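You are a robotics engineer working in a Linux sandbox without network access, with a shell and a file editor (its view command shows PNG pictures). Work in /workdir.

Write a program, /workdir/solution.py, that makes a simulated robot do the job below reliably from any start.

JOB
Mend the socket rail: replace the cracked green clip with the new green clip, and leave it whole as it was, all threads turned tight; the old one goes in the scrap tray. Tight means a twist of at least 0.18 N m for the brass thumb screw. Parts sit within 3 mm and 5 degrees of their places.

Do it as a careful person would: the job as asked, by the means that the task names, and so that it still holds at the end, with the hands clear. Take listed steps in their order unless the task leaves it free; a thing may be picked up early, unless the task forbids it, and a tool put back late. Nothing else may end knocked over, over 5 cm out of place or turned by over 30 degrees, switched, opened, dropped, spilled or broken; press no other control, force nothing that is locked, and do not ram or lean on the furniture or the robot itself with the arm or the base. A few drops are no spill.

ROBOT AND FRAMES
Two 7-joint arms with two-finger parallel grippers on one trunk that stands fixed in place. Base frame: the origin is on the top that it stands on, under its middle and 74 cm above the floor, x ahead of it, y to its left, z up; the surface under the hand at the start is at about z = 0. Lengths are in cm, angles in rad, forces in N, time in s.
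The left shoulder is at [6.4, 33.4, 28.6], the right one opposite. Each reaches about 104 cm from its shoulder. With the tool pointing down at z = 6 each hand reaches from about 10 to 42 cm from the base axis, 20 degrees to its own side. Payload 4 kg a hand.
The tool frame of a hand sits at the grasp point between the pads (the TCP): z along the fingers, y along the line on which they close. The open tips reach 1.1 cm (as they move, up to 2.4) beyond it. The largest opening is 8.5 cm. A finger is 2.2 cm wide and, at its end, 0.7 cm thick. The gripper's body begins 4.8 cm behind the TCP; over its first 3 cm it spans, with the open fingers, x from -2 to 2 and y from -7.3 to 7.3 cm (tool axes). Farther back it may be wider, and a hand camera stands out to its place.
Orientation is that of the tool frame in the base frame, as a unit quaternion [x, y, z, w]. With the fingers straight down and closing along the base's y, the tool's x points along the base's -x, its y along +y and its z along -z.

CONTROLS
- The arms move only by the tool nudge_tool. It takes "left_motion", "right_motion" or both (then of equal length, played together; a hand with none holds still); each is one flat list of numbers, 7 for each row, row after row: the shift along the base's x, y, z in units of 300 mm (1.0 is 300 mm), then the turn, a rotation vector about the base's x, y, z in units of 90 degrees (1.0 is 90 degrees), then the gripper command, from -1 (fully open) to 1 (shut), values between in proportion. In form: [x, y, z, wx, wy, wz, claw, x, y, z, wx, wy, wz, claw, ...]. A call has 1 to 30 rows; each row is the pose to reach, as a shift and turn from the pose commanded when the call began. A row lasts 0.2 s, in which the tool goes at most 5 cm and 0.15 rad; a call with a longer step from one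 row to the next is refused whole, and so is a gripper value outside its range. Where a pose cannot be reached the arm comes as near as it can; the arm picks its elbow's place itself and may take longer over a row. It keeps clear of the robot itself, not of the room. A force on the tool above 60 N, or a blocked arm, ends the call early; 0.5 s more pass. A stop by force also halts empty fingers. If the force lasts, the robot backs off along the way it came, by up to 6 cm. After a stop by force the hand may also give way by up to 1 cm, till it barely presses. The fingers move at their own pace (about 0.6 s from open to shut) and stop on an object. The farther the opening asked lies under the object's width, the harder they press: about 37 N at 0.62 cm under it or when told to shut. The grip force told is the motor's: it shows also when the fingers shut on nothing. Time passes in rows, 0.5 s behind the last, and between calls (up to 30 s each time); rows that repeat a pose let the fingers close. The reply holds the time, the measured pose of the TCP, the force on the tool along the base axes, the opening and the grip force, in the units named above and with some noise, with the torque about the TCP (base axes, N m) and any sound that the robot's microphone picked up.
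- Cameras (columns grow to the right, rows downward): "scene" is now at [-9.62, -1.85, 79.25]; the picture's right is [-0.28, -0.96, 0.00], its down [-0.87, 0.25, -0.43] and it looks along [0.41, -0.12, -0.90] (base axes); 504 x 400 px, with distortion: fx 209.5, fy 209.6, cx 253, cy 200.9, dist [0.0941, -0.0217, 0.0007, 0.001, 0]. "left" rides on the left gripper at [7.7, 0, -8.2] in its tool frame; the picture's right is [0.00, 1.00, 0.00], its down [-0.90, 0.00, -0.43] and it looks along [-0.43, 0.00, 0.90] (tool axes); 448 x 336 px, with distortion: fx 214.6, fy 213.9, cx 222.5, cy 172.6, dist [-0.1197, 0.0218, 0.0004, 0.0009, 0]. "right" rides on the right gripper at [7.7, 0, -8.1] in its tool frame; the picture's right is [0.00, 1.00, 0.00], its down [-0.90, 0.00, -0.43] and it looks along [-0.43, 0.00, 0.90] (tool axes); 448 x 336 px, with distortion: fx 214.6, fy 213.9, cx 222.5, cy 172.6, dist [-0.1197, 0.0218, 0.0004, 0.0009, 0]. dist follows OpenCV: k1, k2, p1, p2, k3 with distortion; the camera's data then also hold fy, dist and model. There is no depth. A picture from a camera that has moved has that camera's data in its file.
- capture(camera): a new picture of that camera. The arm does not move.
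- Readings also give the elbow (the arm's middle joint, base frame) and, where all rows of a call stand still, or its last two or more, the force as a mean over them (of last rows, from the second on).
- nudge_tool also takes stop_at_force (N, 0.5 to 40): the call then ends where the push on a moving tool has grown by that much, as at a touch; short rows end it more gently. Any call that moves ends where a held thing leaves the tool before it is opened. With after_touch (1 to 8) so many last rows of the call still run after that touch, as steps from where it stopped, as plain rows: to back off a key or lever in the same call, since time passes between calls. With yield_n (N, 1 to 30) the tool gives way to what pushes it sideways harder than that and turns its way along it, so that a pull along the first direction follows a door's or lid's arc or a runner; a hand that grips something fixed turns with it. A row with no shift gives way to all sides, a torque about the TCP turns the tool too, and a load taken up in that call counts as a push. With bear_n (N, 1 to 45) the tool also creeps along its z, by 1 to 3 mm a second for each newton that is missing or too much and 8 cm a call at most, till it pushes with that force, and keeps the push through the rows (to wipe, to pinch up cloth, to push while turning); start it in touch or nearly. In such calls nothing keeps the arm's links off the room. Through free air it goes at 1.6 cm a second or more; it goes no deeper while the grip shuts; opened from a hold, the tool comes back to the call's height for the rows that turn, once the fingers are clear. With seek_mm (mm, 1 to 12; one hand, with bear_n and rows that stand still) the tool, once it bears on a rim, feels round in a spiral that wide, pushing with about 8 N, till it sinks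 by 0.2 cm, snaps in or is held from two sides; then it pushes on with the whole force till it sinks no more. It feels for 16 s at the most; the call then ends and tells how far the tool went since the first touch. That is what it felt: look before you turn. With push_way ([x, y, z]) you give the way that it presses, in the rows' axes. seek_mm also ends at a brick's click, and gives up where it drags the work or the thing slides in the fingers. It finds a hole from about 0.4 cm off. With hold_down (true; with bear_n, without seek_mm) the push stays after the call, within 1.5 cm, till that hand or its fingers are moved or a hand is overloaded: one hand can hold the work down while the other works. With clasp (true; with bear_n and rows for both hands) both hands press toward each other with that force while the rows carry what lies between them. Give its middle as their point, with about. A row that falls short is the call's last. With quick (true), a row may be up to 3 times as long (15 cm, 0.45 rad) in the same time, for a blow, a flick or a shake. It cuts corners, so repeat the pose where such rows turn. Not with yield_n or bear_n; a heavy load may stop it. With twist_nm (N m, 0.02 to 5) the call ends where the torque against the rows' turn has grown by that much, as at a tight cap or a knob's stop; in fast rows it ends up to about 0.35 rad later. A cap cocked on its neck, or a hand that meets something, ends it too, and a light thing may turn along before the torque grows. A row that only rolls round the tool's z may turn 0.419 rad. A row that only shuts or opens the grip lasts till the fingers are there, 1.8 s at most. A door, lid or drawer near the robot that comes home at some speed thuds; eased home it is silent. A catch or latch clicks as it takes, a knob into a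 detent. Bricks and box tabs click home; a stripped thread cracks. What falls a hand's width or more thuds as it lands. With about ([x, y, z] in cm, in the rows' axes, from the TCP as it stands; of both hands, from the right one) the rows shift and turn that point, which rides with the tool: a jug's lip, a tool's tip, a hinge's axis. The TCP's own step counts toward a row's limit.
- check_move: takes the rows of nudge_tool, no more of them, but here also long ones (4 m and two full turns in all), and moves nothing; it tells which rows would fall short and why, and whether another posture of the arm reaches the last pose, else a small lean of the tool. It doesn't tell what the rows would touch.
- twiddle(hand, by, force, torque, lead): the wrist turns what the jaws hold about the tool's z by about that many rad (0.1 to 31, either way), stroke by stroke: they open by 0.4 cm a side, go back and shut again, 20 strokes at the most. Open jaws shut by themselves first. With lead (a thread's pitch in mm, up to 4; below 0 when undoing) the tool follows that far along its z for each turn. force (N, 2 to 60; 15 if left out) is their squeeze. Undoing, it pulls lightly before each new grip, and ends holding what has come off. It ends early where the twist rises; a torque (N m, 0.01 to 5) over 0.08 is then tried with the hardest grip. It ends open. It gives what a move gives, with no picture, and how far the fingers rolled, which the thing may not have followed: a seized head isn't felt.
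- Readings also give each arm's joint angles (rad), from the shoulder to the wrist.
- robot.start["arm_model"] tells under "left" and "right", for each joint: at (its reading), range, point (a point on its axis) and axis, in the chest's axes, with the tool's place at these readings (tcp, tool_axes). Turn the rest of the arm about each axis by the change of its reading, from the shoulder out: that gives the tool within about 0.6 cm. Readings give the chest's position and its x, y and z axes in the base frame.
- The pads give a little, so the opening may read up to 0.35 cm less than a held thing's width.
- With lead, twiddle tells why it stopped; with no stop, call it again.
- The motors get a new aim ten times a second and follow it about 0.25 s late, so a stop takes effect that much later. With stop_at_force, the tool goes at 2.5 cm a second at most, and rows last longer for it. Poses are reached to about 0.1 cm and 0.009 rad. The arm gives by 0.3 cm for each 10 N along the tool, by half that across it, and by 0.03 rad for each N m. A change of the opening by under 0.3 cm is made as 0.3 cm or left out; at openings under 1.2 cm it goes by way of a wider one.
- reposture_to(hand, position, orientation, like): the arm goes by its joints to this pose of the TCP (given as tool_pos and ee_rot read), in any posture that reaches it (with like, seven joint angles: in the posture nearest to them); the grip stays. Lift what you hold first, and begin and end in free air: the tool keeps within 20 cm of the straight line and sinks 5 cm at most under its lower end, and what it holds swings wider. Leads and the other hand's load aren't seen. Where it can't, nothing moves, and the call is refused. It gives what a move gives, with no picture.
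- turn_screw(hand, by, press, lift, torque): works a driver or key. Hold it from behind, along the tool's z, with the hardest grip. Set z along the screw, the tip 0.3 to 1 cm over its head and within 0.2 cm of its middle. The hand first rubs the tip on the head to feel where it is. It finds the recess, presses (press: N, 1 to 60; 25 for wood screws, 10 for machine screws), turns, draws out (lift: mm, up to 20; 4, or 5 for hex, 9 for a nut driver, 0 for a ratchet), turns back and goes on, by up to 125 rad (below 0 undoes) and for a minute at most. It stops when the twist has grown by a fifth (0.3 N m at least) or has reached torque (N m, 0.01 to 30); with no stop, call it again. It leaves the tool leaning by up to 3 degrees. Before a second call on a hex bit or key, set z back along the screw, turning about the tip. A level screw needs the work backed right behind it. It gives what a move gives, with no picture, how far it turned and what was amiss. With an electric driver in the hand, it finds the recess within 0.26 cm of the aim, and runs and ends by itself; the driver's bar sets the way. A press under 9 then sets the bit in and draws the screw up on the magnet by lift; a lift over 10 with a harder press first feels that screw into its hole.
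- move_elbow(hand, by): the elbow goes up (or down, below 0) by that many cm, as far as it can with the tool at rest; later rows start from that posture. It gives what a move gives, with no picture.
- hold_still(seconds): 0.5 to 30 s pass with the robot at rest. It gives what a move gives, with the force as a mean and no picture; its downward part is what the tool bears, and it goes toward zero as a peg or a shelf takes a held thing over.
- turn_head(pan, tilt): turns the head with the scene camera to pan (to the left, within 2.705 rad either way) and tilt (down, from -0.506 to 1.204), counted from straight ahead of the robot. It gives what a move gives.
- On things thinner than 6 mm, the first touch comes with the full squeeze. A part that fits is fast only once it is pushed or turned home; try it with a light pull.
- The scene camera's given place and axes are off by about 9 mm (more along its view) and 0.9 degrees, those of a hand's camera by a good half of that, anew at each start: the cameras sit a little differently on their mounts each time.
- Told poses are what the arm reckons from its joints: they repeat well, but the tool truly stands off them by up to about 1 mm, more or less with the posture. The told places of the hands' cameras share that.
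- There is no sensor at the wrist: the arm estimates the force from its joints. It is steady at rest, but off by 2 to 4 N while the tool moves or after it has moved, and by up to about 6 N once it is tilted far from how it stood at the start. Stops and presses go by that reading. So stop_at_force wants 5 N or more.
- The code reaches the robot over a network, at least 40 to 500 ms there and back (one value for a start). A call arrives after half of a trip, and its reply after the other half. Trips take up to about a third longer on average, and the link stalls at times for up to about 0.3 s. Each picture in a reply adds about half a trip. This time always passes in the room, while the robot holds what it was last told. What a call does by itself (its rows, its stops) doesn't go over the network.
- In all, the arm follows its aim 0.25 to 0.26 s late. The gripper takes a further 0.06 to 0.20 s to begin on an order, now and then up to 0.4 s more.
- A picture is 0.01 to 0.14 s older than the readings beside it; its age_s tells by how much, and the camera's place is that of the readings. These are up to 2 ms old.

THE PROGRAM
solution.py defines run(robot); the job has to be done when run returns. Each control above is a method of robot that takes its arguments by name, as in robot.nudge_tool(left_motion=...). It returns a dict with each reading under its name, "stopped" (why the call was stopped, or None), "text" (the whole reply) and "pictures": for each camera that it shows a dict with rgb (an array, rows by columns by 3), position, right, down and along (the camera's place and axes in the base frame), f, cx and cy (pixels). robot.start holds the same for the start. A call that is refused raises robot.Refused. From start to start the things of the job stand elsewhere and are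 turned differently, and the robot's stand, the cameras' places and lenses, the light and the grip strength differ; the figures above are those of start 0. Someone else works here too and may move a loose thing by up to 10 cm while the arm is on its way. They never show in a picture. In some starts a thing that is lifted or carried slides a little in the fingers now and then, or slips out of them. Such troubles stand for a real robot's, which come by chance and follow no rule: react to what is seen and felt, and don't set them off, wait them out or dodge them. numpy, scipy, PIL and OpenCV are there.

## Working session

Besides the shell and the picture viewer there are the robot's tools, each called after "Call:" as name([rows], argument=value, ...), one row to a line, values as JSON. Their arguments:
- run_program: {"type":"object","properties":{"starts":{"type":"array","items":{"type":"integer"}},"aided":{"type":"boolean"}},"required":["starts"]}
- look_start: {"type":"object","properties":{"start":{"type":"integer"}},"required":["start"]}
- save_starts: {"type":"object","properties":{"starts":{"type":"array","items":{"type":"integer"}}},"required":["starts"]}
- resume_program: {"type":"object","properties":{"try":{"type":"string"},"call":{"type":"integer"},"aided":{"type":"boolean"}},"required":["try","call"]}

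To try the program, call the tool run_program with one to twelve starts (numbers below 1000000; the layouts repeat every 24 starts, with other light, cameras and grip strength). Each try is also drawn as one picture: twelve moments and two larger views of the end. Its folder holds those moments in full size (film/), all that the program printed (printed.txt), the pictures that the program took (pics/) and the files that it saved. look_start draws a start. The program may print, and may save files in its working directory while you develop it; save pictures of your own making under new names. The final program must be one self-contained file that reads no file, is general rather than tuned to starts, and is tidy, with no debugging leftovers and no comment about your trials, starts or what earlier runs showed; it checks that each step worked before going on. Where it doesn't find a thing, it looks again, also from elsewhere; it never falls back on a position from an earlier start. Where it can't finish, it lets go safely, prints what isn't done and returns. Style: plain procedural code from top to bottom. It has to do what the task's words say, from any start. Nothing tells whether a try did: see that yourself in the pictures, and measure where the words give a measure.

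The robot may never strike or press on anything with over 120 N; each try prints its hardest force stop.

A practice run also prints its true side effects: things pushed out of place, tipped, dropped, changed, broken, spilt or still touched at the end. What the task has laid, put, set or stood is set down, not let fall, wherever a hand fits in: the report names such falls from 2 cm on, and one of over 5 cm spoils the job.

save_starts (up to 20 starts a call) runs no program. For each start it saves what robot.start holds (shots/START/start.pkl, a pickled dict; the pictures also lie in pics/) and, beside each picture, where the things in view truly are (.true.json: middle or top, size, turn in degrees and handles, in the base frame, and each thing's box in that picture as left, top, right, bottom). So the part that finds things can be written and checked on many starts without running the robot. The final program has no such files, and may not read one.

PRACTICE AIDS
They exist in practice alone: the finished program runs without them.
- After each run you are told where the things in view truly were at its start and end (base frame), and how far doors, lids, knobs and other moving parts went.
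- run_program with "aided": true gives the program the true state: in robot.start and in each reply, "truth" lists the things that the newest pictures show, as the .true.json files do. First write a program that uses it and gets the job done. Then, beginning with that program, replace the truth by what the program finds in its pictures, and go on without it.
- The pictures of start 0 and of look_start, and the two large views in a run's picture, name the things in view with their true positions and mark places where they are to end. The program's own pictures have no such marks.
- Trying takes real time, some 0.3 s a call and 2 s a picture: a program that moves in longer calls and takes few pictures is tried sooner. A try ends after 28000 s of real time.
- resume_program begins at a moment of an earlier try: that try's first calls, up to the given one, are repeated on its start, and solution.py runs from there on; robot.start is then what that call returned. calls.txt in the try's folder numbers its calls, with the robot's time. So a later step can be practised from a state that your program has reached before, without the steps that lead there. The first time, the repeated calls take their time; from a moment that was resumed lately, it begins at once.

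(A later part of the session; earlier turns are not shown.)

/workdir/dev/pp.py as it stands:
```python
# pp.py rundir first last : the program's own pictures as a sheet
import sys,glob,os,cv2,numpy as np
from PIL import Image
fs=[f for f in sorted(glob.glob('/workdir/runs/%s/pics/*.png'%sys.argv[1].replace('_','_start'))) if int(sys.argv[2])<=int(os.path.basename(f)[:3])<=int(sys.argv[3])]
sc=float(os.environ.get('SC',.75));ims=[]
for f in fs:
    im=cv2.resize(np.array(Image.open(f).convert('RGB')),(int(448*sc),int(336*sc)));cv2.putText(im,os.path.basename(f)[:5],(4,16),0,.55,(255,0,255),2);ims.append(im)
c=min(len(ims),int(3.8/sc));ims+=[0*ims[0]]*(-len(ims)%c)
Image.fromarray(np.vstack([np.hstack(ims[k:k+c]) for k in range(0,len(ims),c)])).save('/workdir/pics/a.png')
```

View /workdir/pics/a.png

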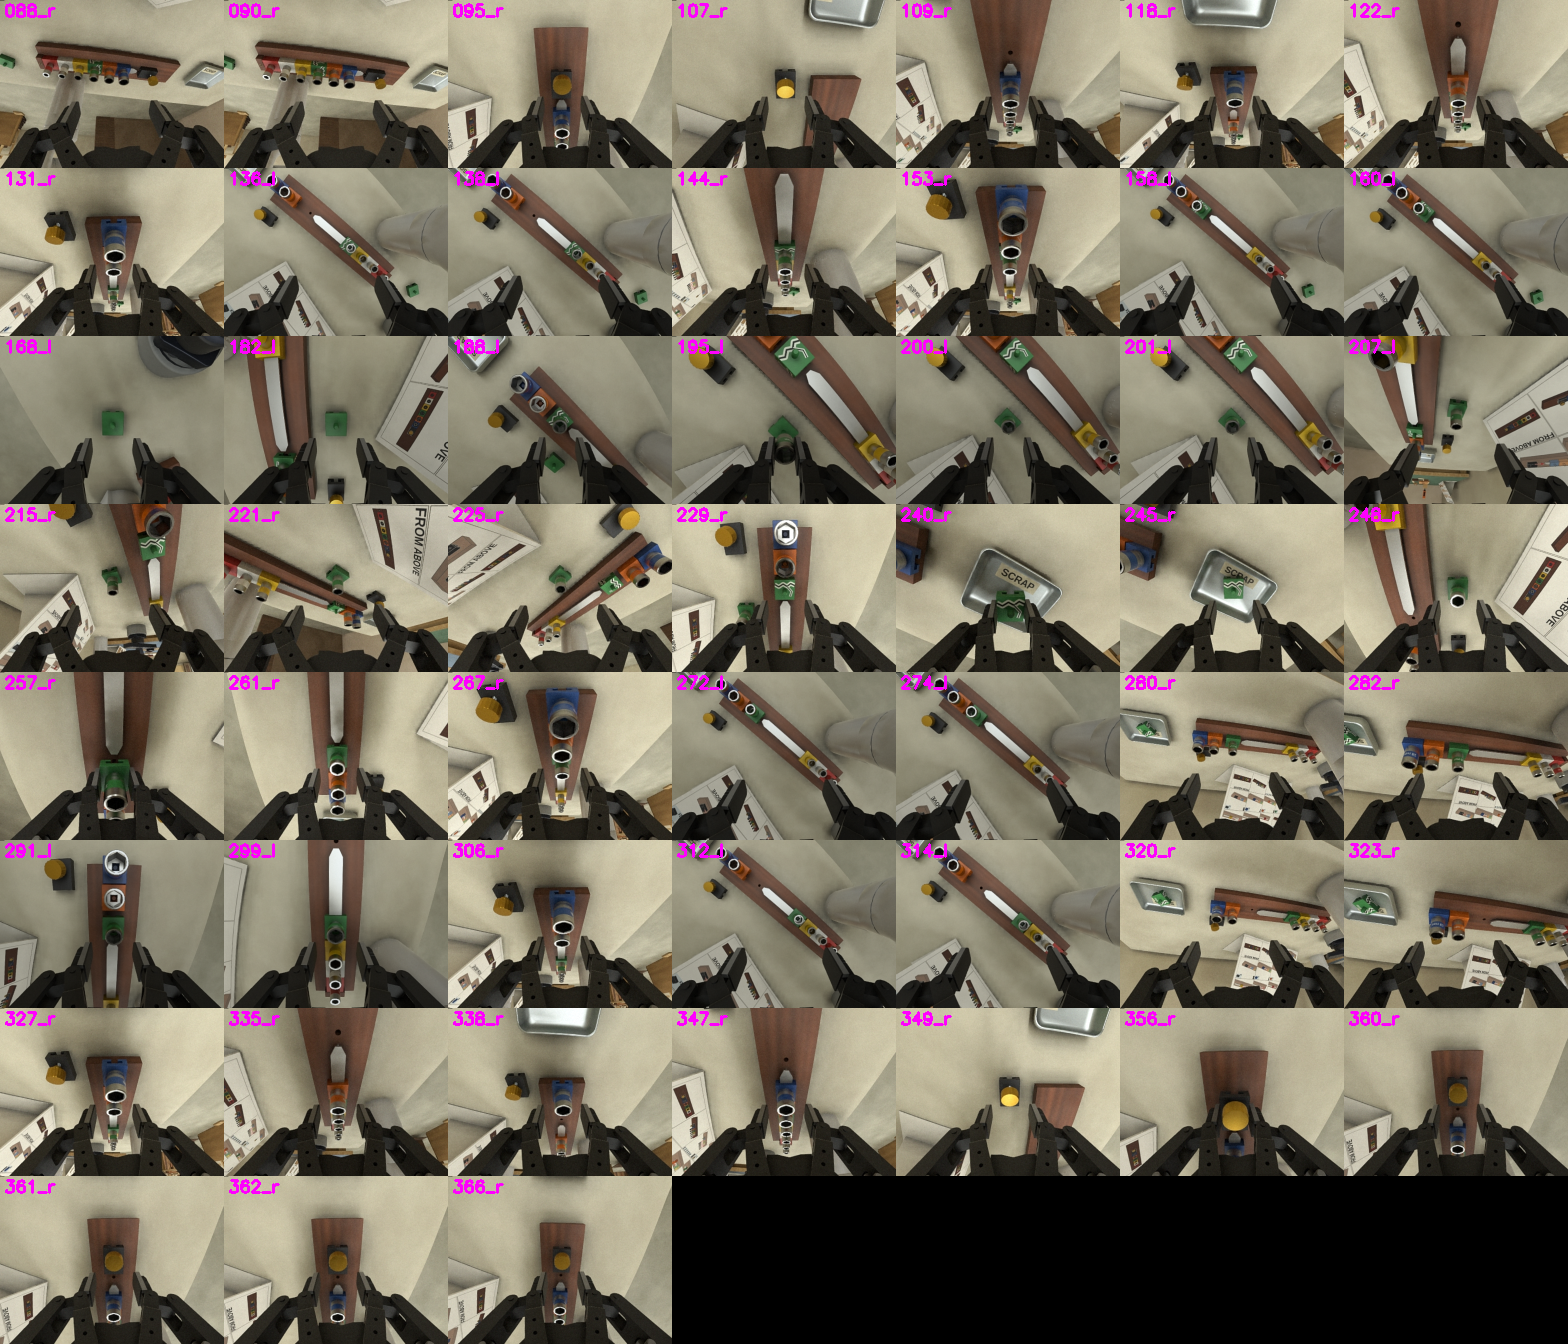

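Call:
run_program(starts=[620,621,622,623,624,625,626,627,628,629,630,631], aided=false)

```text
start 620: the program ran to its end; ended at 856 s after 297 calls; force stops 0; side effects: none; picture: runs/066_start620/film.png
truly, at the start (base frame, cm): socket rail board middle [23.4, -31.9, 1.9], turned -41.0 degrees; red clip middle [11.3, -21.3, 3.6], turned -41.0 degrees; red-banded socket middle [11.3, -21.3, 5.6], turned -41.0 degrees; white clip middle [14.1, -23.8, 3.6], turned -41.0 degrees; white-banded socket middle [14.1, -23.8, 5.6], turned -41.0 degrees; yellow clip middle [17.0, -26.3, 3.6], turned -41.0 degrees; yellow-banded socket middle [17.0, -26.3, 5.6], turned -41.0 degrees; green clip middle [-5.1, -23.0, 1.4], turned -24.0 degrees; green-banded socket middle [19.9, -28.8, 5.6], turned -41.0 degrees; orange clip middle [22.7, -31.3, 3.6], turned -41.0 degrees; orange-banded socket middle [22.7, -31.3, 5.6], turned -41.0 degrees; blue-banded socket middle [25.6, -33.8, 5.6], turned -41.0 degrees; end stop middle [28.9, -36.8, 3.0], turned -41.0 degrees; brass thumb screw middle [29.8, -37.5, 3.8], turned -41.0 degrees; cracked green clip middle [19.9, -28.8, 3.6], turned -41.0 degrees; scrap tray top [48.4, -54.8, 0.4], turned -45.0 degrees
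truly, at the end (base frame, cm): socket rail board middle [23.3, -31.8, 1.9], turned -42.0 degrees; red clip middle [11.3, -21.1, 3.6], turned -42.0 degrees; red-banded socket middle [11.3, -21.1, 5.6], turned -38.0 degrees; white clip middle [14.1, -23.7, 3.6], turned -42.0 degrees; white-banded socket middle [14.2, -23.6, 5.6], turned -42.0 degrees; yellow clip middle [17.0, -26.2, 3.6], turned -42.0 degrees; yellow-banded socket middle [16.9, -26.2, 5.6], turned -44.0 degrees; green clip middle [19.8, -28.7, 3.6], turned -42.0 degrees; green-banded socket middle [19.9, -28.7, 5.6], turned -46.0 degrees; orange clip middle [22.7, -31.3, 3.6], turned -42.0 degrees; orange-banded socket middle [22.7, -31.3, 5.6], turned -44.0 degrees; blue clip middle [25.5, -33.8, 3.6], turned -42.0 degrees; blue-banded socket middle [25.6, -33.7, 5.6], turned -47.0 degrees; end stop middle [28.8, -36.8, 3.0], turned -41.0 degrees; brass thumb screw middle [29.6, -37.5, 3.8], turned 112.0 degrees; cracked green clip middle [48.6, -54.9, 1.8], turned -44.0 degrees
The socket rail is mended.

start 621: the program ran to its end; ended at 947 s after 288 calls; force stops 0; side effects: none; picture: runs/066_start621/film.png
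truly, at the start (base frame, cm): socket rail board middle [24.5, -27.1, 1.9], turned -32.0 degrees; red clip middle [10.9, -18.6, 3.6], turned -32.0 degrees; red-banded socket middle [10.9, -18.6, 5.6], turned -32.0 degrees; white clip middle [14.1, -20.6, 3.6], turned -32.0 degrees; white-banded socket middle [14.1, -20.6, 5.6], turned -32.0 degrees; yellow clip middle [17.3, -22.6, 3.6], turned -32.0 degrees; yellow-banded socket middle [17.3, -22.6, 5.6], turned -32.0 degrees; green clip middle [3.4, -9.3, 1.4], turned -35.0 degrees; green-banded socket middle [20.6, -24.6, 5.6], turned -32.0 degrees; orange clip middle [23.8, -26.6, 3.6], turned -32.0 degrees; orange-banded socket middle [23.8, -26.6, 5.6], turned -32.0 degrees; blue clip middle [27.1, -28.6, 3.6], turned -32.0 degrees; blue-banded socket middle [27.1, -28.6, 5.6], turned -32.0 degrees; end stop middle [30.8, -31.0, 3.0], turned -32.0 degrees; brass thumb screw middle [31.8, -31.6, 3.8], turned -32.0 degrees; cracked green clip middle [20.6, -24.6, 3.6], turned -32.0 degrees
truly, at the end (base frame, cm): socket rail board middle [24.5, -26.9, 1.9], turned -32.0 degrees; red clip middle [10.9, -18.4, 3.6], turned -32.0 degrees; red-banded socket middle [10.8, -18.4, 5.6], turned -29.0 degrees; white clip middle [14.1, -20.4, 3.6], turned -32.0 degrees; white-banded socket middle [14.1, -20.4, 5.6], turned -30.0 degrees; yellow clip middle [17.4, -22.3, 3.6], turned -32.0 degrees; yellow-banded socket middle [17.3, -22.3, 5.6], turned -31.0 degrees; green clip middle [20.6, -24.4, 3.6], turned -32.0 degrees; green-banded socket middle [20.6, -24.4, 5.6], turned -29.0 degrees; orange clip middle [23.8, -26.4, 3.6], turned -32.0 degrees; orange-banded socket middle [23.8, -26.4, 5.6], turned -32.0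 degrees; blue clip middle [27.0, -28.5, 3.6], turned -32.0 degrees; blue-banded socket middle [27.0, -28.4, 5.6], turned -32.0 degrees; end stop middle [30.7, -30.9, 3.0], turned -33.0 degrees; brass thumb screw middle [31.7, -31.4, 3.8], turned 106.0 degrees; cracked green clip middle [48.5, -55.2, 1.8], turned -45.0 degrees
The socket rail is mended.

start 622: the program ran to its end; ended at 1154 s after 416 calls; force stops 0; side effects: none; picture: runs/066_start622/film.png
truly, at the start (base frame, cm): socket rail board middle [29.4, -27.5, 1.9], turned -18.0 degrees; red clip middle [14.1, -22.4, 3.6], turned -18.0 degrees; red-banded socket middle [14.1, -22.4, 5.6], turned -18.0 degrees; white clip middle [17.8, -23.6, 3.6], turned -18.0 degrees; white-banded socket middle [17.8, -23.6, 5.6], turned -18.0 degrees; yellow clip middle [21.4, -24.8, 3.6], turned -18.0 degrees; yellow-banded socket middle [21.4, -24.8, 5.6], turned -18.0 degrees; green clip middle [1.1, -25.1, 1.4], turned -32.0 degrees; green-banded socket middle [25.0, -26.0, 5.6], turned -18.0 degrees; orange clip middle [28.6, -27.2, 3.6], turned -18.0 degrees; orange-banded socket middle [28.6, -27.2, 5.6], turned -18.0 degrees; blue clip middle [32.2, -28.4, 3.6], turned -18.0 degrees; blue-banded socket middle [32.2, -28.4, 5.6], turned -18.0 degrees; end stop middle [36.5, -29.8, 3.0], turned -18.0 degrees; brass thumb screw middle [37.5, -30.1, 3.8], turned -18.0 degrees; cracked green clip middle [25.0, -26.0, 3.6], turned -18.0 degrees
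truly, at the end (base frame, cm): socket rail board middle [29.4, -27.4, 1.9], turned -18.0 degrees; red clip middle [14.1, -22.4, 3.6], turned -18.0 degrees; red-banded socket middle [14.1, -22.4, 5.6], turned -18.0 degrees; white clip middle [17.7, -23.6, 3.6], turned -18.0 degrees; white-banded socket middle [17.7, -23.6, 5.6], turned -18.0 degrees; yellow clip middle [21.3, -24.8, 3.6], turned -18.0 degrees; yellow-banded socket middle [21.3, -24.8, 5.6], turned -18.0 degrees; green clip middle [24.9, -25.9, 3.6], turned -18.0 degrees; green-banded socket middle [25.0, -25.9, 5.6], turned -21.0 degrees; orange clip middle [28.5, -27.2, 3.6], turned -18.0 degrees; orange-banded socket middle [28.5, -27.2, 5.6], turned -18.0 degrees; blue clip middle [32.2, -28.3, 3.6], turned -18.0 degrees; blue-banded socket middle [32.1, -28.4, 5.6], turned -18.0 degrees; end stop middle [36.5, -29.7, 3.0], turned -20.0 degrees; brass thumb screw middle [37.5, -30.0, 3.8], turned 22.0 degrees; cracked green clip middle [48.6, -55.1, 1.8], turned -45.0 degrees
The socket rail is mended.

start 623: the program ran to its end; ended at 919 s after 291 calls; force stops 0; side effects: none; picture: runs/066_start623/film.png
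truly, at the start (base frame, cm): socket rail board middle [31.8, -24.2, 1.9], turned -53.0 degrees; red clip middle [22.1, -11.4, 3.6], turned -53.0 degrees; red-banded socket middle [22.1, -11.4, 5.6], turned -53.0 degrees; white clip middle [24.4, -14.5, 3.6], turned -53.0 degrees; white-banded socket middle [24.4, -14.5, 5.6], turned -53.0 degrees; yellow clip middle [26.7, -17.5, 3.6], turned -53.0 degrees; yellow-banded socket middle [26.7, -17.5, 5.6], turned -53.0 degrees; green clip middle [-3.2, -28.0, 1.4], turned -19.0 degrees; green-banded socket middle [29.0, -20.5, 5.6], turned -53.0 degrees; orange clip middle [31.3, -23.6, 3.6], turned -53.0 degrees; orange-banded socket middle [31.3, -23.6, 5.6], turned -53.0 degrees; blue clip middle [33.6, -26.6, 3.6], turned -53.0 degrees; blue-banded socket middle [33.6, -26.6, 5.6], turned -53.0 degrees; end stop middle [36.3, -30.1, 3.0], turned -53.0 degrees; brass thumb screw middle [37.0, -31.0, 3.8], turned -53.0 degrees; cracked green clip middle [29.0, -20.5, 3.6], turned -53.0 degrees
truly, at the end (base frame, cm): socket rail board middle [31.7, -24.3, 1.9], turned -53.0 degrees; red clip middle [22.1, -11.4, 3.6], turned -53.0 degrees; red-banded socket middle [22.1, -11.4, 5.6], turned -53.0 degrees; white clip middle [24.4, -14.5, 3.6], turned -53.0 degrees; white-banded socket middle [24.4, -14.5, 5.6], turned -53.0 degrees; yellow clip middle [26.7, -17.5, 3.6], turned -53.0 degrees; yellow-banded socket middle [26.7, -17.5, 5.6], turned -53.0 degrees; green clip middle [28.9, -20.6, 3.6], turned -53.0 degrees; green-banded socket middle [28.9, -20.7, 5.6], turned -54.0 degrees; orange clip middle [31.2, -23.7, 3.6], turned -53.0 degrees; orange-banded socket middle [31.3, -23.6, 5.6], turned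 -53.0 degrees; blue clip middle [33.5, -26.7, 3.6], turned -53.0 degrees; blue-banded socket middle [33.6, -26.6, 5.6], turned -53.0 degrees; end stop middle [36.2, -30.3, 3.0], turned -54.0 degrees; brass thumb screw middle [36.8, -31.1, 3.8], turned 87.0 degrees; cracked green clip middle [48.7, -55.1, 1.8], turned -45.0 degrees
The socket rail is mended.

start 624: the program ran to its end; ended at 777 s after 263 calls; force stops 0; side effects: none; picture: runs/066_start624/film.png
truly, at the start (base frame, cm): socket rail board middle [19.7, -17.6, 1.9], turned -72.0 degrees; red clip middle [14.6, -2.3, 3.6], turned -72.0 degrees; red-banded socket middle [14.6, -2.3, 5.6], turned -72.0 degrees; white clip middle [15.8, -5.9, 3.6], turned -72.0 degrees; white-banded socket middle [15.8, -5.9, 5.6], turned -72.0 degrees; yellow clip middle [17.0, -9.5, 3.6], turned -72.0 degrees; yellow-banded socket middle [17.0, -9.5, 5.6], turned -72.0 degrees; green clip middle [-3.0, -17.8, 1.4], turned -61.0 degrees; green-banded socket middle [18.2, -13.2, 5.6], turned -72.0 degrees; orange clip middle [19.4, -16.8, 3.6], turned -72.0 degrees; orange-banded socket middle [19.4, -16.8, 5.6], turned -72.0 degrees; blue clip middle [20.6, -20.4, 3.6], turned -72.0 degrees; blue-banded socket middle [20.6, -20.4, 5.6], turned -72.0 degrees; end stop middle [22.0, -24.6, 3.0], turned -72.0 degrees; brass thumb screw middle [22.3, -25.7, 3.8], turned -72.0 degrees; cracked green clip middle [18.2, -13.2, 3.6], turned -72.0 degrees
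truly, at the end (base frame, cm): socket rail board middle [19.8, -17.6, 1.9], turned -72.0 degrees; red clip middle [14.7, -2.3, 3.6], turned -72.0 degrees; red-banded socket middle [14.7, -2.3, 5.6], turned -72.0 degrees; white clip middle [15.9, -5.9, 3.6], turned -72.0 degrees; white-banded socket middle [15.9, -5.9, 5.6], turned -72.0 degrees; yellow clip middle [17.1, -9.5, 3.6], turned -72.0 degrees; yellow-banded socket middle [17.1, -9.5, 5.6], turned -72.0 degrees; green clip middle [18.3, -13.2, 3.6], turned -72.0 degrees; green-banded socket middle [18.3, -13.2, 5.6], turned -71.0 degrees; orange clip middle [19.5, -16.8, 3.6], turned -72.0 degrees; orange-banded socket middle [19.5, -16.8, 5.6], turned -71.0 degrees; blue clip middle [20.7, -20.4, 3.6], turned -72.0 degrees; blue-banded socket middle [20.7, -20.4, 5.6], turned -72.0 degrees; end stop middle [22.1, -24.7, 3.0], turned -71.0 degrees; brass thumb screw middle [22.4, -25.6, 3.8], turned 55.0 degrees; cracked green clip middle [41.0, -48.0, 1.8], turned 45.0 degrees
The socket rail is mended.

start 625: the program ran to its end; ended at 898 s after 293 calls; force stops 0; side effects: none; picture: runs/066_start625/film.png
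truly, at the start (base frame, cm): socket rail board middle [33.3, -25.6, 1.9], turned -52.0 degrees; red clip middle [23.4, -12.9, 3.6], turned -52.0 degrees; red-banded socket middle [23.4, -12.9, 5.6], turned -52.0 degrees; white clip middle [25.7, -15.9, 3.6], turned -52.0 degrees; white-banded socket middle [25.7, -15.9, 5.6], turned -52.0 degrees; yellow clip middle [28.1, -18.9, 3.6], turned -52.0 degrees; yellow-banded socket middle [28.1, -18.9, 5.6], turned -52.0 degrees; green clip middle [2.4, -15.3, 1.4], turned -12.0 degrees; green-banded socket middle [30.4, -21.9, 5.6], turned -52.0 degrees; orange clip middle [32.8, -24.9, 3.6], turned -52.0 degrees; orange-banded socket middle [32.8, -24.9, 5.6], turned -52.0 degrees; blue clip middle [35.2, -27.9, 3.6], turned -52.0 degrees; blue-banded socket middle [35.2, -27.9, 5.6], turned -52.0 degrees; end stop middle [37.9, -31.4, 3.0], turned -52.0 degrees; brass thumb screw middle [38.6, -32.2, 3.8], turned -52.0 degrees; cracked green clip middle [30.4, -21.9, 3.6], turned -52.0 degrees
truly, at the end (base frame, cm): socket rail board middle [33.3, -25.5, 1.9], turned -52.0 degrees; red clip middle [23.4, -12.8, 3.6], turned -52.0 degrees; red-banded socket middle [23.4, -12.8, 5.6], turned -52.0 degrees; white clip middle [25.8, -15.8, 3.6], turned -52.0 degrees; white-banded socket middle [25.8, -15.8, 5.6], turned -52.0 degrees; yellow clip middle [28.1, -18.8, 3.6], turned -52.0 degrees; yellow-banded socket middle [28.1, -18.8, 5.6], turned -52.0 degrees; green clip middle [30.5, -21.7, 3.6], turned -52.0 degrees; green-banded socket middle [30.5, -21.8, 5.6], turned -52.0 degrees; orange clip middle [32.8, -24.7, 3.6], turned -52.0 degrees; orange-banded socket middle [32.8, -24.7, 5.6], turned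 -52.0 degrees; blue clip middle [35.2, -27.7, 3.6], turned -52.0 degrees; blue-banded socket middle [35.2, -27.7, 5.6], turned -52.0 degrees; end stop middle [38.0, -31.4, 3.0], turned -52.0 degrees; brass thumb screw middle [38.6, -32.2, 3.8], turned 77.0 degrees; cracked green clip middle [48.1, -55.0, 1.8], turned 15.0 degrees
The socket rail is mended.

start 626: the program ran to its end; ended at 1014 s after 322 calls; force stops 0; side effects: none; picture: runs/066_start626/film.png
truly, at the start (base frame, cm): socket rail board middle [32.1, -28.4, 1.9], turned -43.0 degrees; red clip middle [20.3, -17.5, 3.6], turned -43.0 degrees; red-banded socket middle [20.3, -17.5, 5.6], turned -43.0 degrees; white clip middle [23.1, -20.0, 3.6], turned -43.0 degrees; white-banded socket middle [23.1, -20.0, 5.6], turned -43.0 degrees; yellow clip middle [25.9, -22.6, 3.6], turned -43.0 degrees; yellow-banded socket middle [25.9, -22.6, 5.6], turned -43.0 degrees; green clip middle [6.7, -13.7, 1.4], turned -65.0 degrees; green-banded socket middle [28.7, -25.2, 5.6], turned -43.0 degrees; orange clip middle [31.5, -27.8, 3.6], turned -43.0 degrees; orange-banded socket middle [31.5, -27.8, 5.6], turned -43.0 degrees; blue clip middle [34.3, -30.4, 3.6], turned -43.0 degrees; blue-banded socket middle [34.3, -30.4, 5.6], turned -43.0 degrees; end stop middle [37.5, -33.4, 3.0], turned -43.0 degrees; brass thumb screw middle [38.3, -34.2, 3.8], turned -43.0 degrees; cracked green clip middle [28.7, -25.2, 3.6], turned -43.0 degrees
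truly, at the end (base frame, cm): socket rail board middle [32.0, -28.5, 1.9], turned -43.0 degrees; red clip middle [20.3, -17.5, 3.6], turned -43.0 degrees; red-banded socket middle [20.4, -17.5, 5.6], turned -43.0 degrees; white clip middle [23.1, -20.1, 3.6], turned -43.0 degrees; white-banded socket middle [23.1, -20.1, 5.6], turned -43.0 degrees; yellow clip middle [25.9, -22.7, 3.6], turned -43.0 degrees; yellow-banded socket middle [25.9, -22.7, 5.6], turned -43.0 degrees; green clip middle [28.6, -25.4, 3.6], turned 137.0 degrees; green-banded socket middle [28.7, -25.3, 5.6], turned -42.0 degrees; orange clip middle [31.4, -28.0, 3.6], turned -43.0 degrees; orange-banded socket middle [31.5, -27.9, 5.6], turned -44.0 degrees; blue clip middle [34.2, -30.6, 3.6], turned -43.0 degrees; blue-banded socket middle [34.2, -30.6, 5.6], turned -43.0 degrees; end stop middle [37.5, -33.6, 3.0], turned -43.0 degrees; brass thumb screw middle [38.2, -34.3, 3.8], turned 81.0 degrees; cracked green clip middle [48.6, -55.1, 1.8], turned -45.0 degrees
The socket rail is mended.

start 627: the program ran to its end; ended at 762 s after 246 calls; force stops 0; side effects: none; picture: runs/066_start627/film.png
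truly, at the start (base frame, cm): socket rail board middle [44.6, 30.9, 1.9], turned -117.0 degrees; red clip middle [51.9, 45.3, 3.6], turned -117.0 degrees; red-banded socket middle [51.9, 45.3, 5.6], turned -117.0 degrees; white clip middle [50.2, 41.9, 3.6], turned -117.0 degrees; white-banded socket middle [50.2, 41.9, 5.6], turned -117.0 degrees; yellow clip middle [48.4, 38.5, 3.6], turned -117.0 degrees; yellow-banded socket middle [48.4, 38.5, 5.6], turned -117.0 degrees; green clip middle [45.9, 56.2, 1.4], turned -147.0 degrees; green-banded socket middle [46.7, 35.1, 5.6], turned -117.0 degrees; orange clip middle [45.0, 31.7, 3.6], turned -117.0 degrees; orange-banded socket middle [45.0, 31.7, 5.6], turned -117.0 degrees; blue clip middle [43.3, 28.3, 3.6], turned -117.0 degrees; blue-banded socket middle [43.3, 28.3, 5.6], turned -117.0 degrees; end stop middle [41.2, 24.3, 3.0], turned -117.0 degrees; brass thumb screw middle [40.7, 23.3, 3.8], turned -117.0 degrees; cracked green clip middle [46.7, 35.1, 3.6], turned -117.0 degrees
truly, at the end (base frame, cm): socket rail board middle [44.6, 30.8, 1.9], turned -117.0 degrees; red clip middle [51.8, 45.1, 3.6], turned -117.0 degrees; red-banded socket middle [51.9, 45.2, 5.6], turned -117.0 degrees; white clip middle [50.1, 41.7, 3.6], turned -117.0 degrees; white-banded socket middle [50.1, 41.8, 5.6], turned -117.0 degrees; yellow clip middle [48.4, 38.4, 3.6], turned -117.0 degrees; yellow-banded socket middle [48.4, 38.4, 5.6], turned -117.0 degrees; green clip middle [46.6, 35.0, 3.6], turned -117.0 degrees; green-banded socket middle [46.6, 35.0, 5.6], turned -117.0 degrees; orange clip middle [44.9, 31.6, 3.6], turned -117.0 degrees; orange-banded socket middle [45.0, 31.5, 5.6], turned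 -117.0 degrees; blue clip middle [43.2, 28.2, 3.6], turned -117.0 degrees; blue-banded socket middle [43.2, 28.2, 5.6], turned -117.0 degrees; end stop middle [41.3, 24.3, 3.0], turned -117.0 degrees; brass thumb screw middle [40.7, 23.2, 3.8], turned -14.0 degrees; cracked green clip middle [16.6, 19.2, 1.8], turned -127.0 degrees
The socket rail is mended.

start 628: the program ran to its end; ended at 966 s after 337 calls; force stops 0; side effects: none; picture: runs/066_start628/film.png
truly, at the start (base frame, cm): socket rail board middle [17.7, -19.3, 1.9], turned -44.0 degrees; red clip middle [6.2, -8.1, 3.6], turned -44.0 degrees; red-banded socket middle [6.2, -8.1, 5.6], turned -44.0 degrees; white clip middle [8.9, -10.7, 3.6], turned -44.0 degrees; white-banded socket middle [8.9, -10.7, 5.6], turned -44.0 degrees; yellow clip middle [11.6, -13.4, 3.6], turned -44.0 degrees; yellow-banded socket middle [11.6, -13.4, 5.6], turned -44.0 degrees; green clip middle [-2.1, -19.3, 1.4], turned 4.0 degrees; green-banded socket middle [14.4, -16.1, 5.6], turned -44.0 degrees; orange clip middle [17.1, -18.7, 3.6], turned -44.0 degrees; orange-banded socket middle [17.1, -18.7, 5.6], turned -44.0 degrees; blue clip middle [19.8, -21.4, 3.6], turned -44.0 degrees; blue-banded socket middle [19.8, -21.4, 5.6], turned -44.0 degrees; end stop middle [23.0, -24.5, 3.0], turned -44.0 degrees; brass thumb screw middle [23.8, -25.3, 3.8], turned -44.0 degrees; cracked green clip middle [14.4, -16.1, 3.6], turned -44.0 degrees
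truly, at the end (base frame, cm): socket rail board middle [17.7, -19.4, 1.9], turned -44.0 degrees; red clip middle [6.2, -8.1, 3.6], turned -44.0 degrees; red-banded socket middle [6.2, -8.1, 5.6], turned -44.0 degrees; white clip middle [8.9, -10.8, 3.6], turned -44.0 degrees; white-banded socket middle [8.9, -10.8, 5.6], turned -44.0 degrees; yellow clip middle [11.7, -13.4, 3.6], turned -44.0 degrees; yellow-banded socket middle [11.7, -13.4, 5.6], turned -44.0 degrees; green clip middle [14.3, -16.1, 3.6], turned -44.0 degrees; green-banded socket middle [14.3, -16.1, 5.6], turned -23.0 degrees; orange clip middle [17.1, -18.7, 3.6], turned -44.0 degrees; orange-banded socket middle [17.1, -18.7, 5.6], turned -44.0 degrees; blue clip middle [19.9, -21.4, 3.6], turned -44.0 degrees; blue-banded socket middle [19.9, -21.3, 5.6], turned -44.0 degrees; end stop middle [23.0, -24.5, 3.0], turned -43.0 degrees; brass thumb screw middle [23.8, -25.3, 3.8], turned 144.0 degrees; cracked green clip middle [48.4, -55.0, 1.8], turned 15.0 degrees
The socket rail is mended.

start 629: the program ran to its end; ended at 840 s after 295 calls; force stops 0; side effects: none; picture: runs/066_start629/film.png
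truly, at the start (base frame, cm): socket rail board middle [26.4, 25.2, 1.9], turned -102.0 degrees; red clip middle [29.7, 41.0, 3.6], turned -102.0 degrees; red-banded socket middle [29.7, 41.0, 5.6], turned -102.0 degrees; white clip middle [28.9, 37.3, 3.6], turned -102.0 degrees; white-banded socket middle [28.9, 37.3, 5.6], turned -102.0 degrees; yellow clip middle [28.1, 33.5, 3.6], turned -102.0 degrees; yellow-banded socket middle [28.1, 33.5, 5.6], turned -102.0 degrees; green clip middle [4.7, 51.5, 1.4], turned -81.0 degrees; green-banded socket middle [27.4, 29.8, 5.6], turned -102.0 degrees; orange clip middle [26.6, 26.1, 3.6], turned -102.0 degrees; orange-banded socket middle [26.6, 26.1, 5.6], turned -102.0 degrees; blue clip middle [25.8, 22.3, 3.6], turned -102.0 degrees; blue-banded socket middle [25.8, 22.3, 5.6], turned -102.0 degrees; end stop middle [24.9, 18.0, 3.0], turned -102.0 degrees; brass thumb screw middle [24.7, 16.9, 3.8], turned -102.0 degrees; cracked green clip middle [27.4, 29.8, 3.6], turned -102.0 degrees
truly, at the end (base frame, cm): socket rail board middle [26.2, 25.3, 1.9], turned -102.0 degrees; red clip middle [29.6, 41.0, 3.6], turned -102.0 degrees; red-banded socket middle [29.6, 41.0, 5.6], turned -102.0 degrees; white clip middle [28.8, 37.3, 3.6], turned -102.0 degrees; white-banded socket middle [28.9, 37.3, 5.6], turned -102.0 degrees; yellow clip middle [28.0, 33.5, 3.6], turned -102.0 degrees; yellow-banded socket middle [28.0, 33.5, 5.6], turned -102.0 degrees; green clip middle [27.2, 29.8, 3.6], turned -102.0 degrees; green-banded socket middle [27.2, 29.8, 5.6], turned -102.0 degrees; orange clip middle [26.4, 26.1, 3.6], turned -102.0 degrees; orange-banded socket middle [26.5, 26.1, 5.6], turned -102.0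 degrees; blue clip middle [25.6, 22.4, 3.6], turned -102.0 degrees; blue-banded socket middle [25.6, 22.4, 5.6], turned -102.0 degrees; end stop middle [24.7, 18.1, 3.0], turned -102.0 degrees; brass thumb screw middle [24.4, 17.0, 3.8], turned 27.0 degrees; cracked green clip middle [15.1, -12.6, 1.8], turned -30.0 degrees
The socket rail is mended.

start 630: the program ran to its end; ended at 997 s after 357 calls; force stops 0; side effects: none; picture: runs/066_start630/film.png
truly, at the start (base frame, cm): socket rail board middle [27.9, -26.7, 1.9], turned -46.0 degrees; red clip middle [16.7, -15.1, 3.6], turned -46.0 degrees; red-banded socket middle [16.7, -15.1, 5.6], turned -46.0 degrees; white clip middle [19.4, -17.8, 3.6], turned -46.0 degrees; white-banded socket middle [19.4, -17.8, 5.6], turned -46.0 degrees; yellow clip middle [22.0, -20.6, 3.6], turned -46.0 degrees; yellow-banded socket middle [22.0, -20.6, 5.6], turned -46.0 degrees; green clip middle [7.1, -12.9, 1.4], turned -8.0 degrees; green-banded socket middle [24.7, -23.3, 5.6], turned -46.0 degrees; orange clip middle [27.3, -26.1, 3.6], turned -46.0 degrees; orange-banded socket middle [27.3, -26.1, 5.6], turned -46.0 degrees; blue clip middle [30.0, -28.8, 3.6], turned -46.0 degrees; blue-banded socket middle [30.0, -28.8, 5.6], turned -46.0 degrees; end stop middle [33.0, -32.0, 3.0], turned -46.0 degrees; brass thumb screw middle [33.8, -32.8, 3.8], turned -46.0 degrees; cracked green clip middle [24.7, -23.3, 3.6], turned -46.0 degrees
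truly, at the end (base frame, cm): socket rail board middle [27.9, -26.5, 1.9], turned -47.0 degrees; red clip middle [16.9, -14.9, 3.6], turned -46.0 degrees; red-banded socket middle [16.9, -14.9, 5.6], turned -49.0 degrees; white clip middle [19.5, -17.6, 3.6], turned -46.0 degrees; white-banded socket middle [19.5, -17.6, 5.6], turned -45.0 degrees; yellow clip middle [22.1, -20.4, 3.6], turned -46.0 degrees; yellow-banded socket middle [22.1, -20.3, 5.6], turned -45.0 degrees; green clip middle [24.8, -23.1, 3.6], turned -46.0 degrees; green-banded socket middle [24.8, -23.1, 5.6], turned -41.0 degrees; orange clip middle [27.4, -25.9, 3.6], turned -46.0 degrees; orange-banded socket middle [27.4, -25.8, 5.6], turned -41.0 degrees; blue clip middle [30.0, -28.6, 3.6], turned -46.0 degrees; blue-banded socket middle [30.1, -28.6, 5.6], turned -44.0 degrees; end stop middle [33.0, -31.9, 3.0], turned -46.0 degrees; brass thumb screw middle [33.8, -32.6, 3.8], turned 112.0 degrees; cracked green clip middle [48.7, -55.0, 1.8], turned -46.0 degrees
The socket rail is mended.

start 631: the program ran to its end; ended at 799 s after 274 calls; force stops 0; side effects: none; picture: runs/066_start631/film.png
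truly, at the start (base frame, cm): socket rail board middle [35.0, -24.6, 1.9], turned -16.0 degrees; red clip middle [19.5, -20.1, 3.6], turned -16.0 degrees; red-banded socket middle [19.5, -20.1, 5.6], turned -16.0 degrees; white clip middle [23.2, -21.2, 3.6], turned -16.0 degrees; white-banded socket middle [23.2, -21.2, 5.6], turned -16.0 degrees; yellow clip middle [26.8, -22.2, 3.6], turned -16.0 degrees; yellow-banded socket middle [26.8, -22.2, 5.6], turned -16.0 degrees; green clip middle [-5.1, -19.1, 1.4], turned -28.0 degrees; green-banded socket middle [30.5, -23.3, 5.6], turned -16.0 degrees; orange clip middle [34.1, -24.4, 3.6], turned -16.0 degrees; orange-banded socket middle [34.1, -24.4, 5.6], turned -16.0 degrees; blue clip middle [37.8, -25.4, 3.6], turned -16.0 degrees; blue-banded socket middle [37.8, -25.4, 5.6], turned -16.0 degrees; end stop middle [42.1, -26.7, 3.0], turned -16.0 degrees; brass thumb screw middle [43.1, -27.0, 3.8], turned -16.0 degrees; cracked green clip middle [30.5, -23.3, 3.6], turned -16.0 degrees
truly, at the end (base frame, cm): socket rail board middle [34.9, -24.7, 1.9], turned -16.0 degrees; red clip middle [19.5, -20.1, 3.6], turned -16.0 degrees; red-banded socket middle [19.5, -20.2, 5.6], turned -16.0 degrees; white clip middle [23.1, -21.2, 3.6], turned -16.0 degrees; white-banded socket middle [23.1, -21.2, 5.6], turned -16.0 degrees; yellow clip middle [26.8, -22.3, 3.6], turned -16.0 degrees; yellow-banded socket middle [26.8, -22.3, 5.6], turned -16.0 degrees; green clip middle [30.4, -23.4, 3.6], turned -16.0 degrees; green-banded socket middle [30.4, -23.4, 5.6], turned -16.0 degrees; orange clip middle [34.1, -24.5, 3.6], turned -16.0 degrees; orange-banded socket middle [34.1, -24.4, 5.6], turned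 -16.0 degrees; blue clip middle [37.7, -25.5, 3.6], turned -16.0 degrees; blue-banded socket middle [37.7, -25.5, 5.6], turned -16.0 degrees; end stop middle [42.1, -26.8, 3.0], turned -17.0 degrees; brass thumb screw middle [43.1, -27.0, 3.8], turned 92.0 degrees; cracked green clip middle [48.6, -55.1, 1.8], turned -45.0 degrees
The socket rail is mended.
```

```bash
cd /workdir && cp solution.py dev/solution_066.py && rm -rf dev/src_066 && cp -r src dev/src_066 && SC=0.62 python dev/pp.py 066_628 135 290 && cp pics/a.png pics/b.png && SC=0.42 python dev/pp.py 066_622 80 420
```

```text
(no output)
```

View /workdir/pics/b.png

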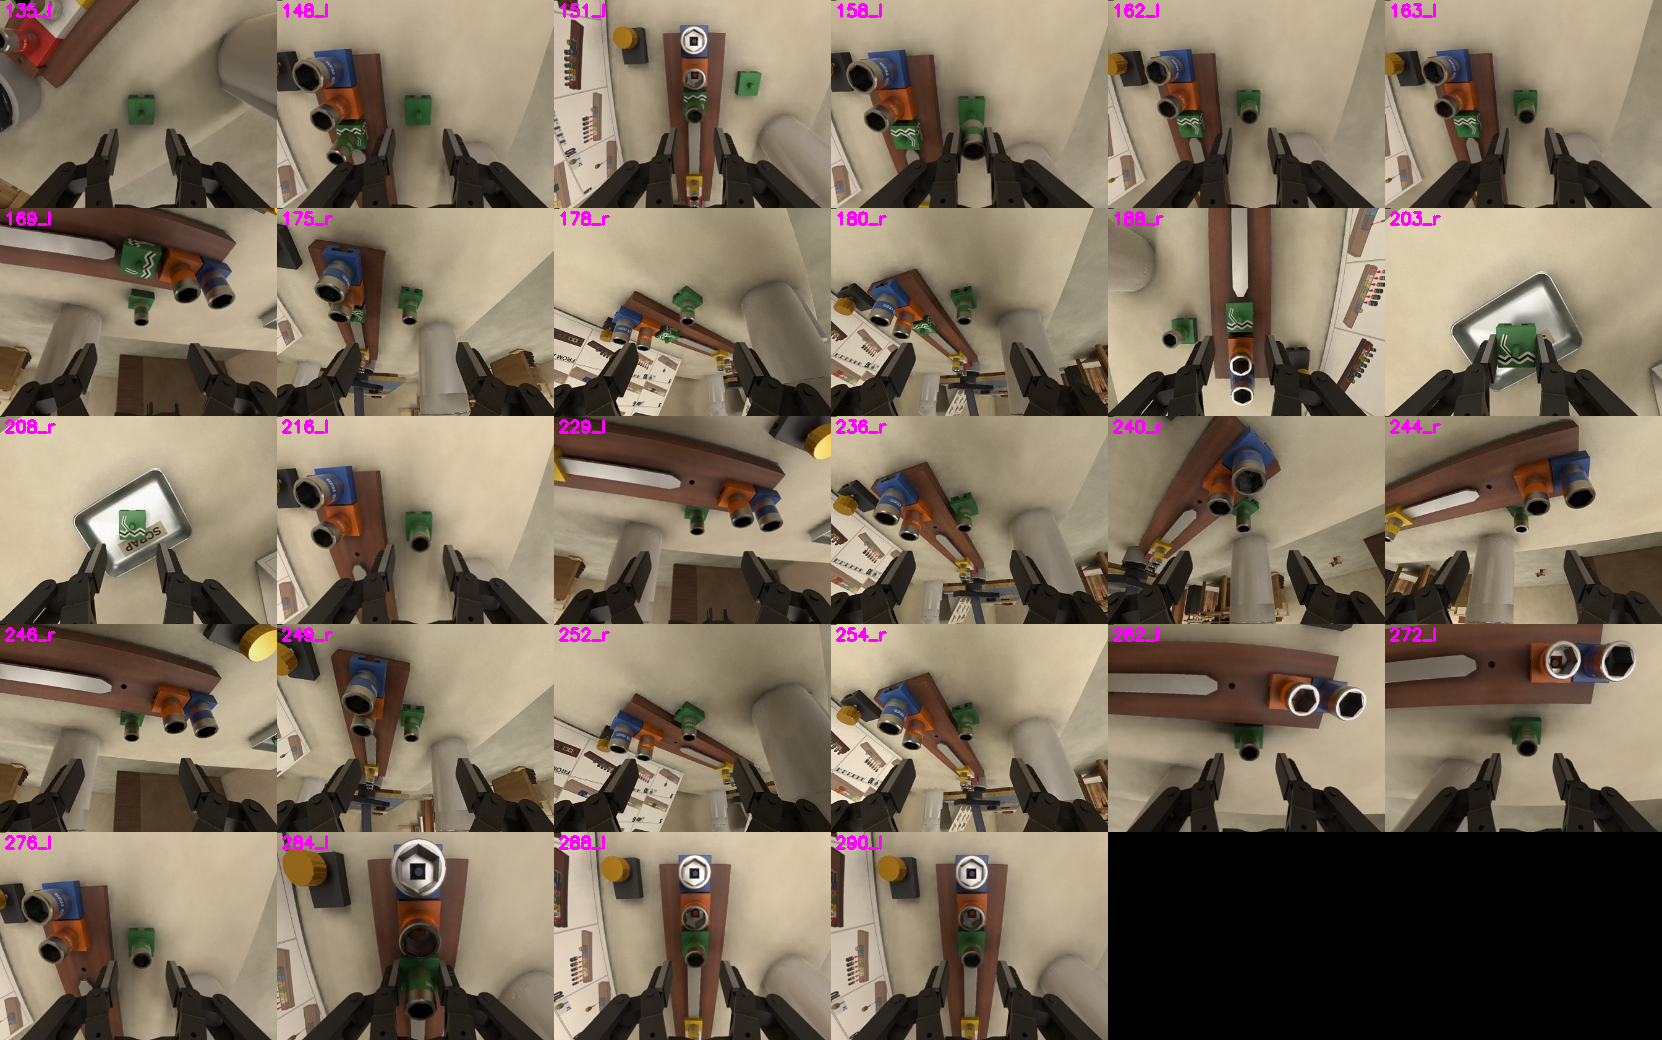

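View /workdir/pics/a.png

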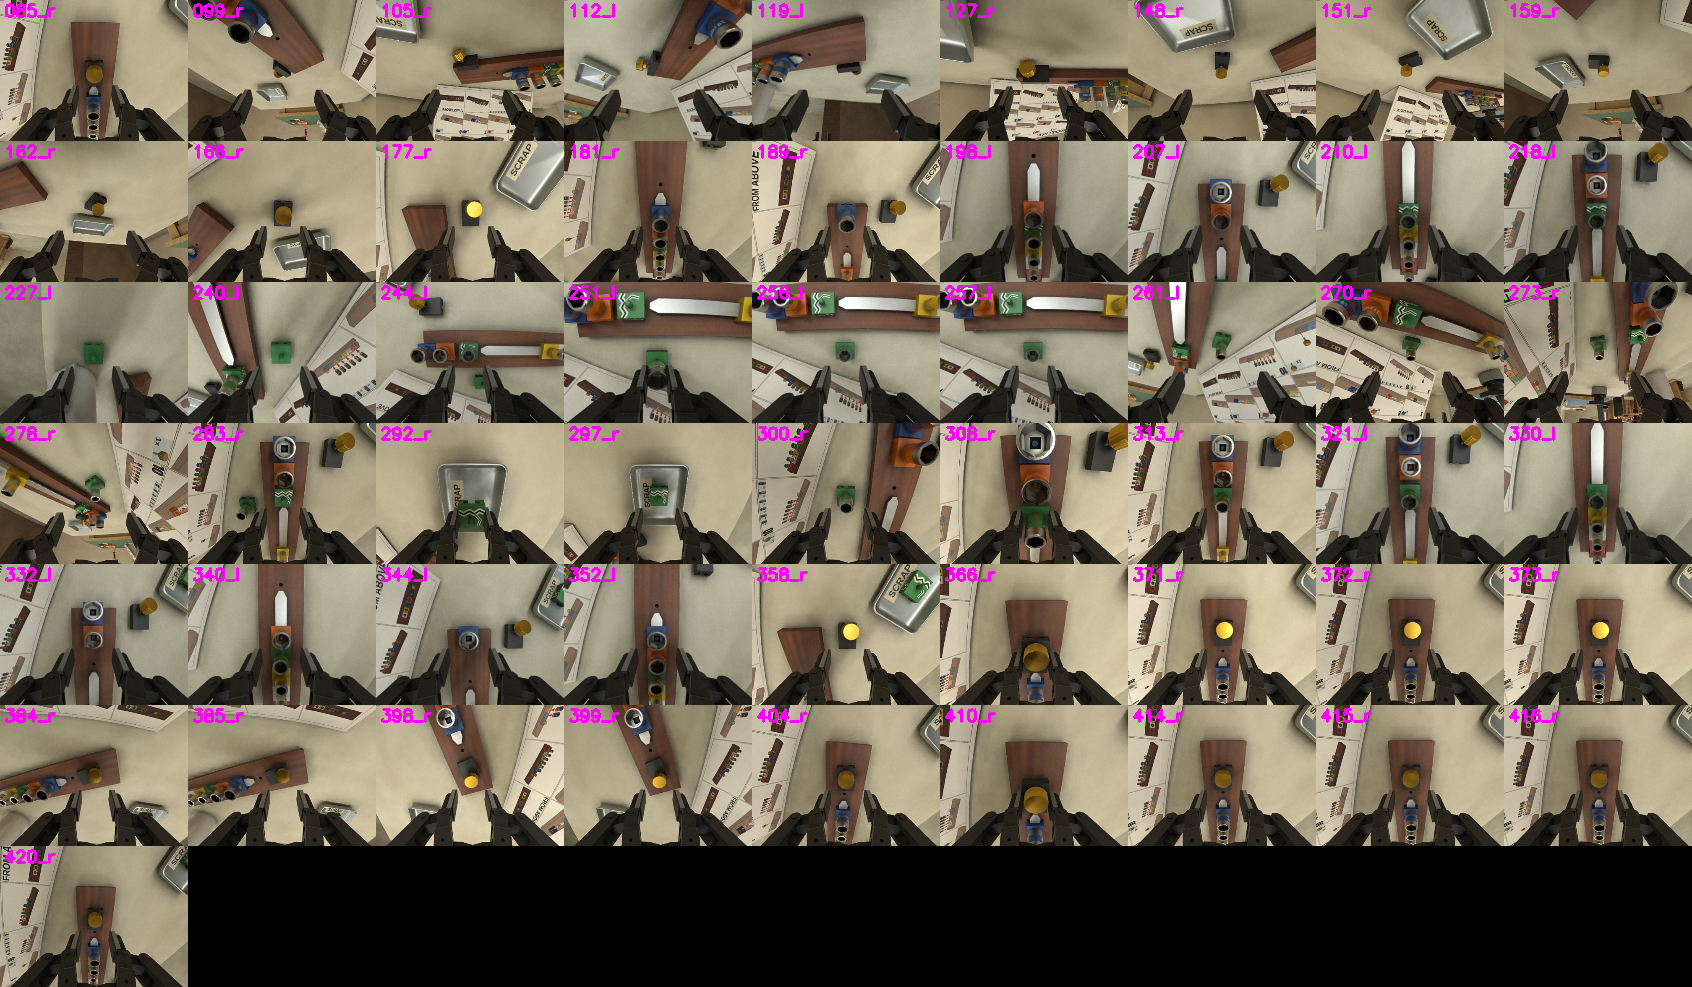

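```bash
cd /workdir && SC=0.42 python dev/pp.py 066_626 120 345 && cp pics/a.png pics/b.png && SC=0.42 python dev/pp.py 066_630 75 375; cmp solution.py dev/solution_066.py && echo same
```

```text
same
```

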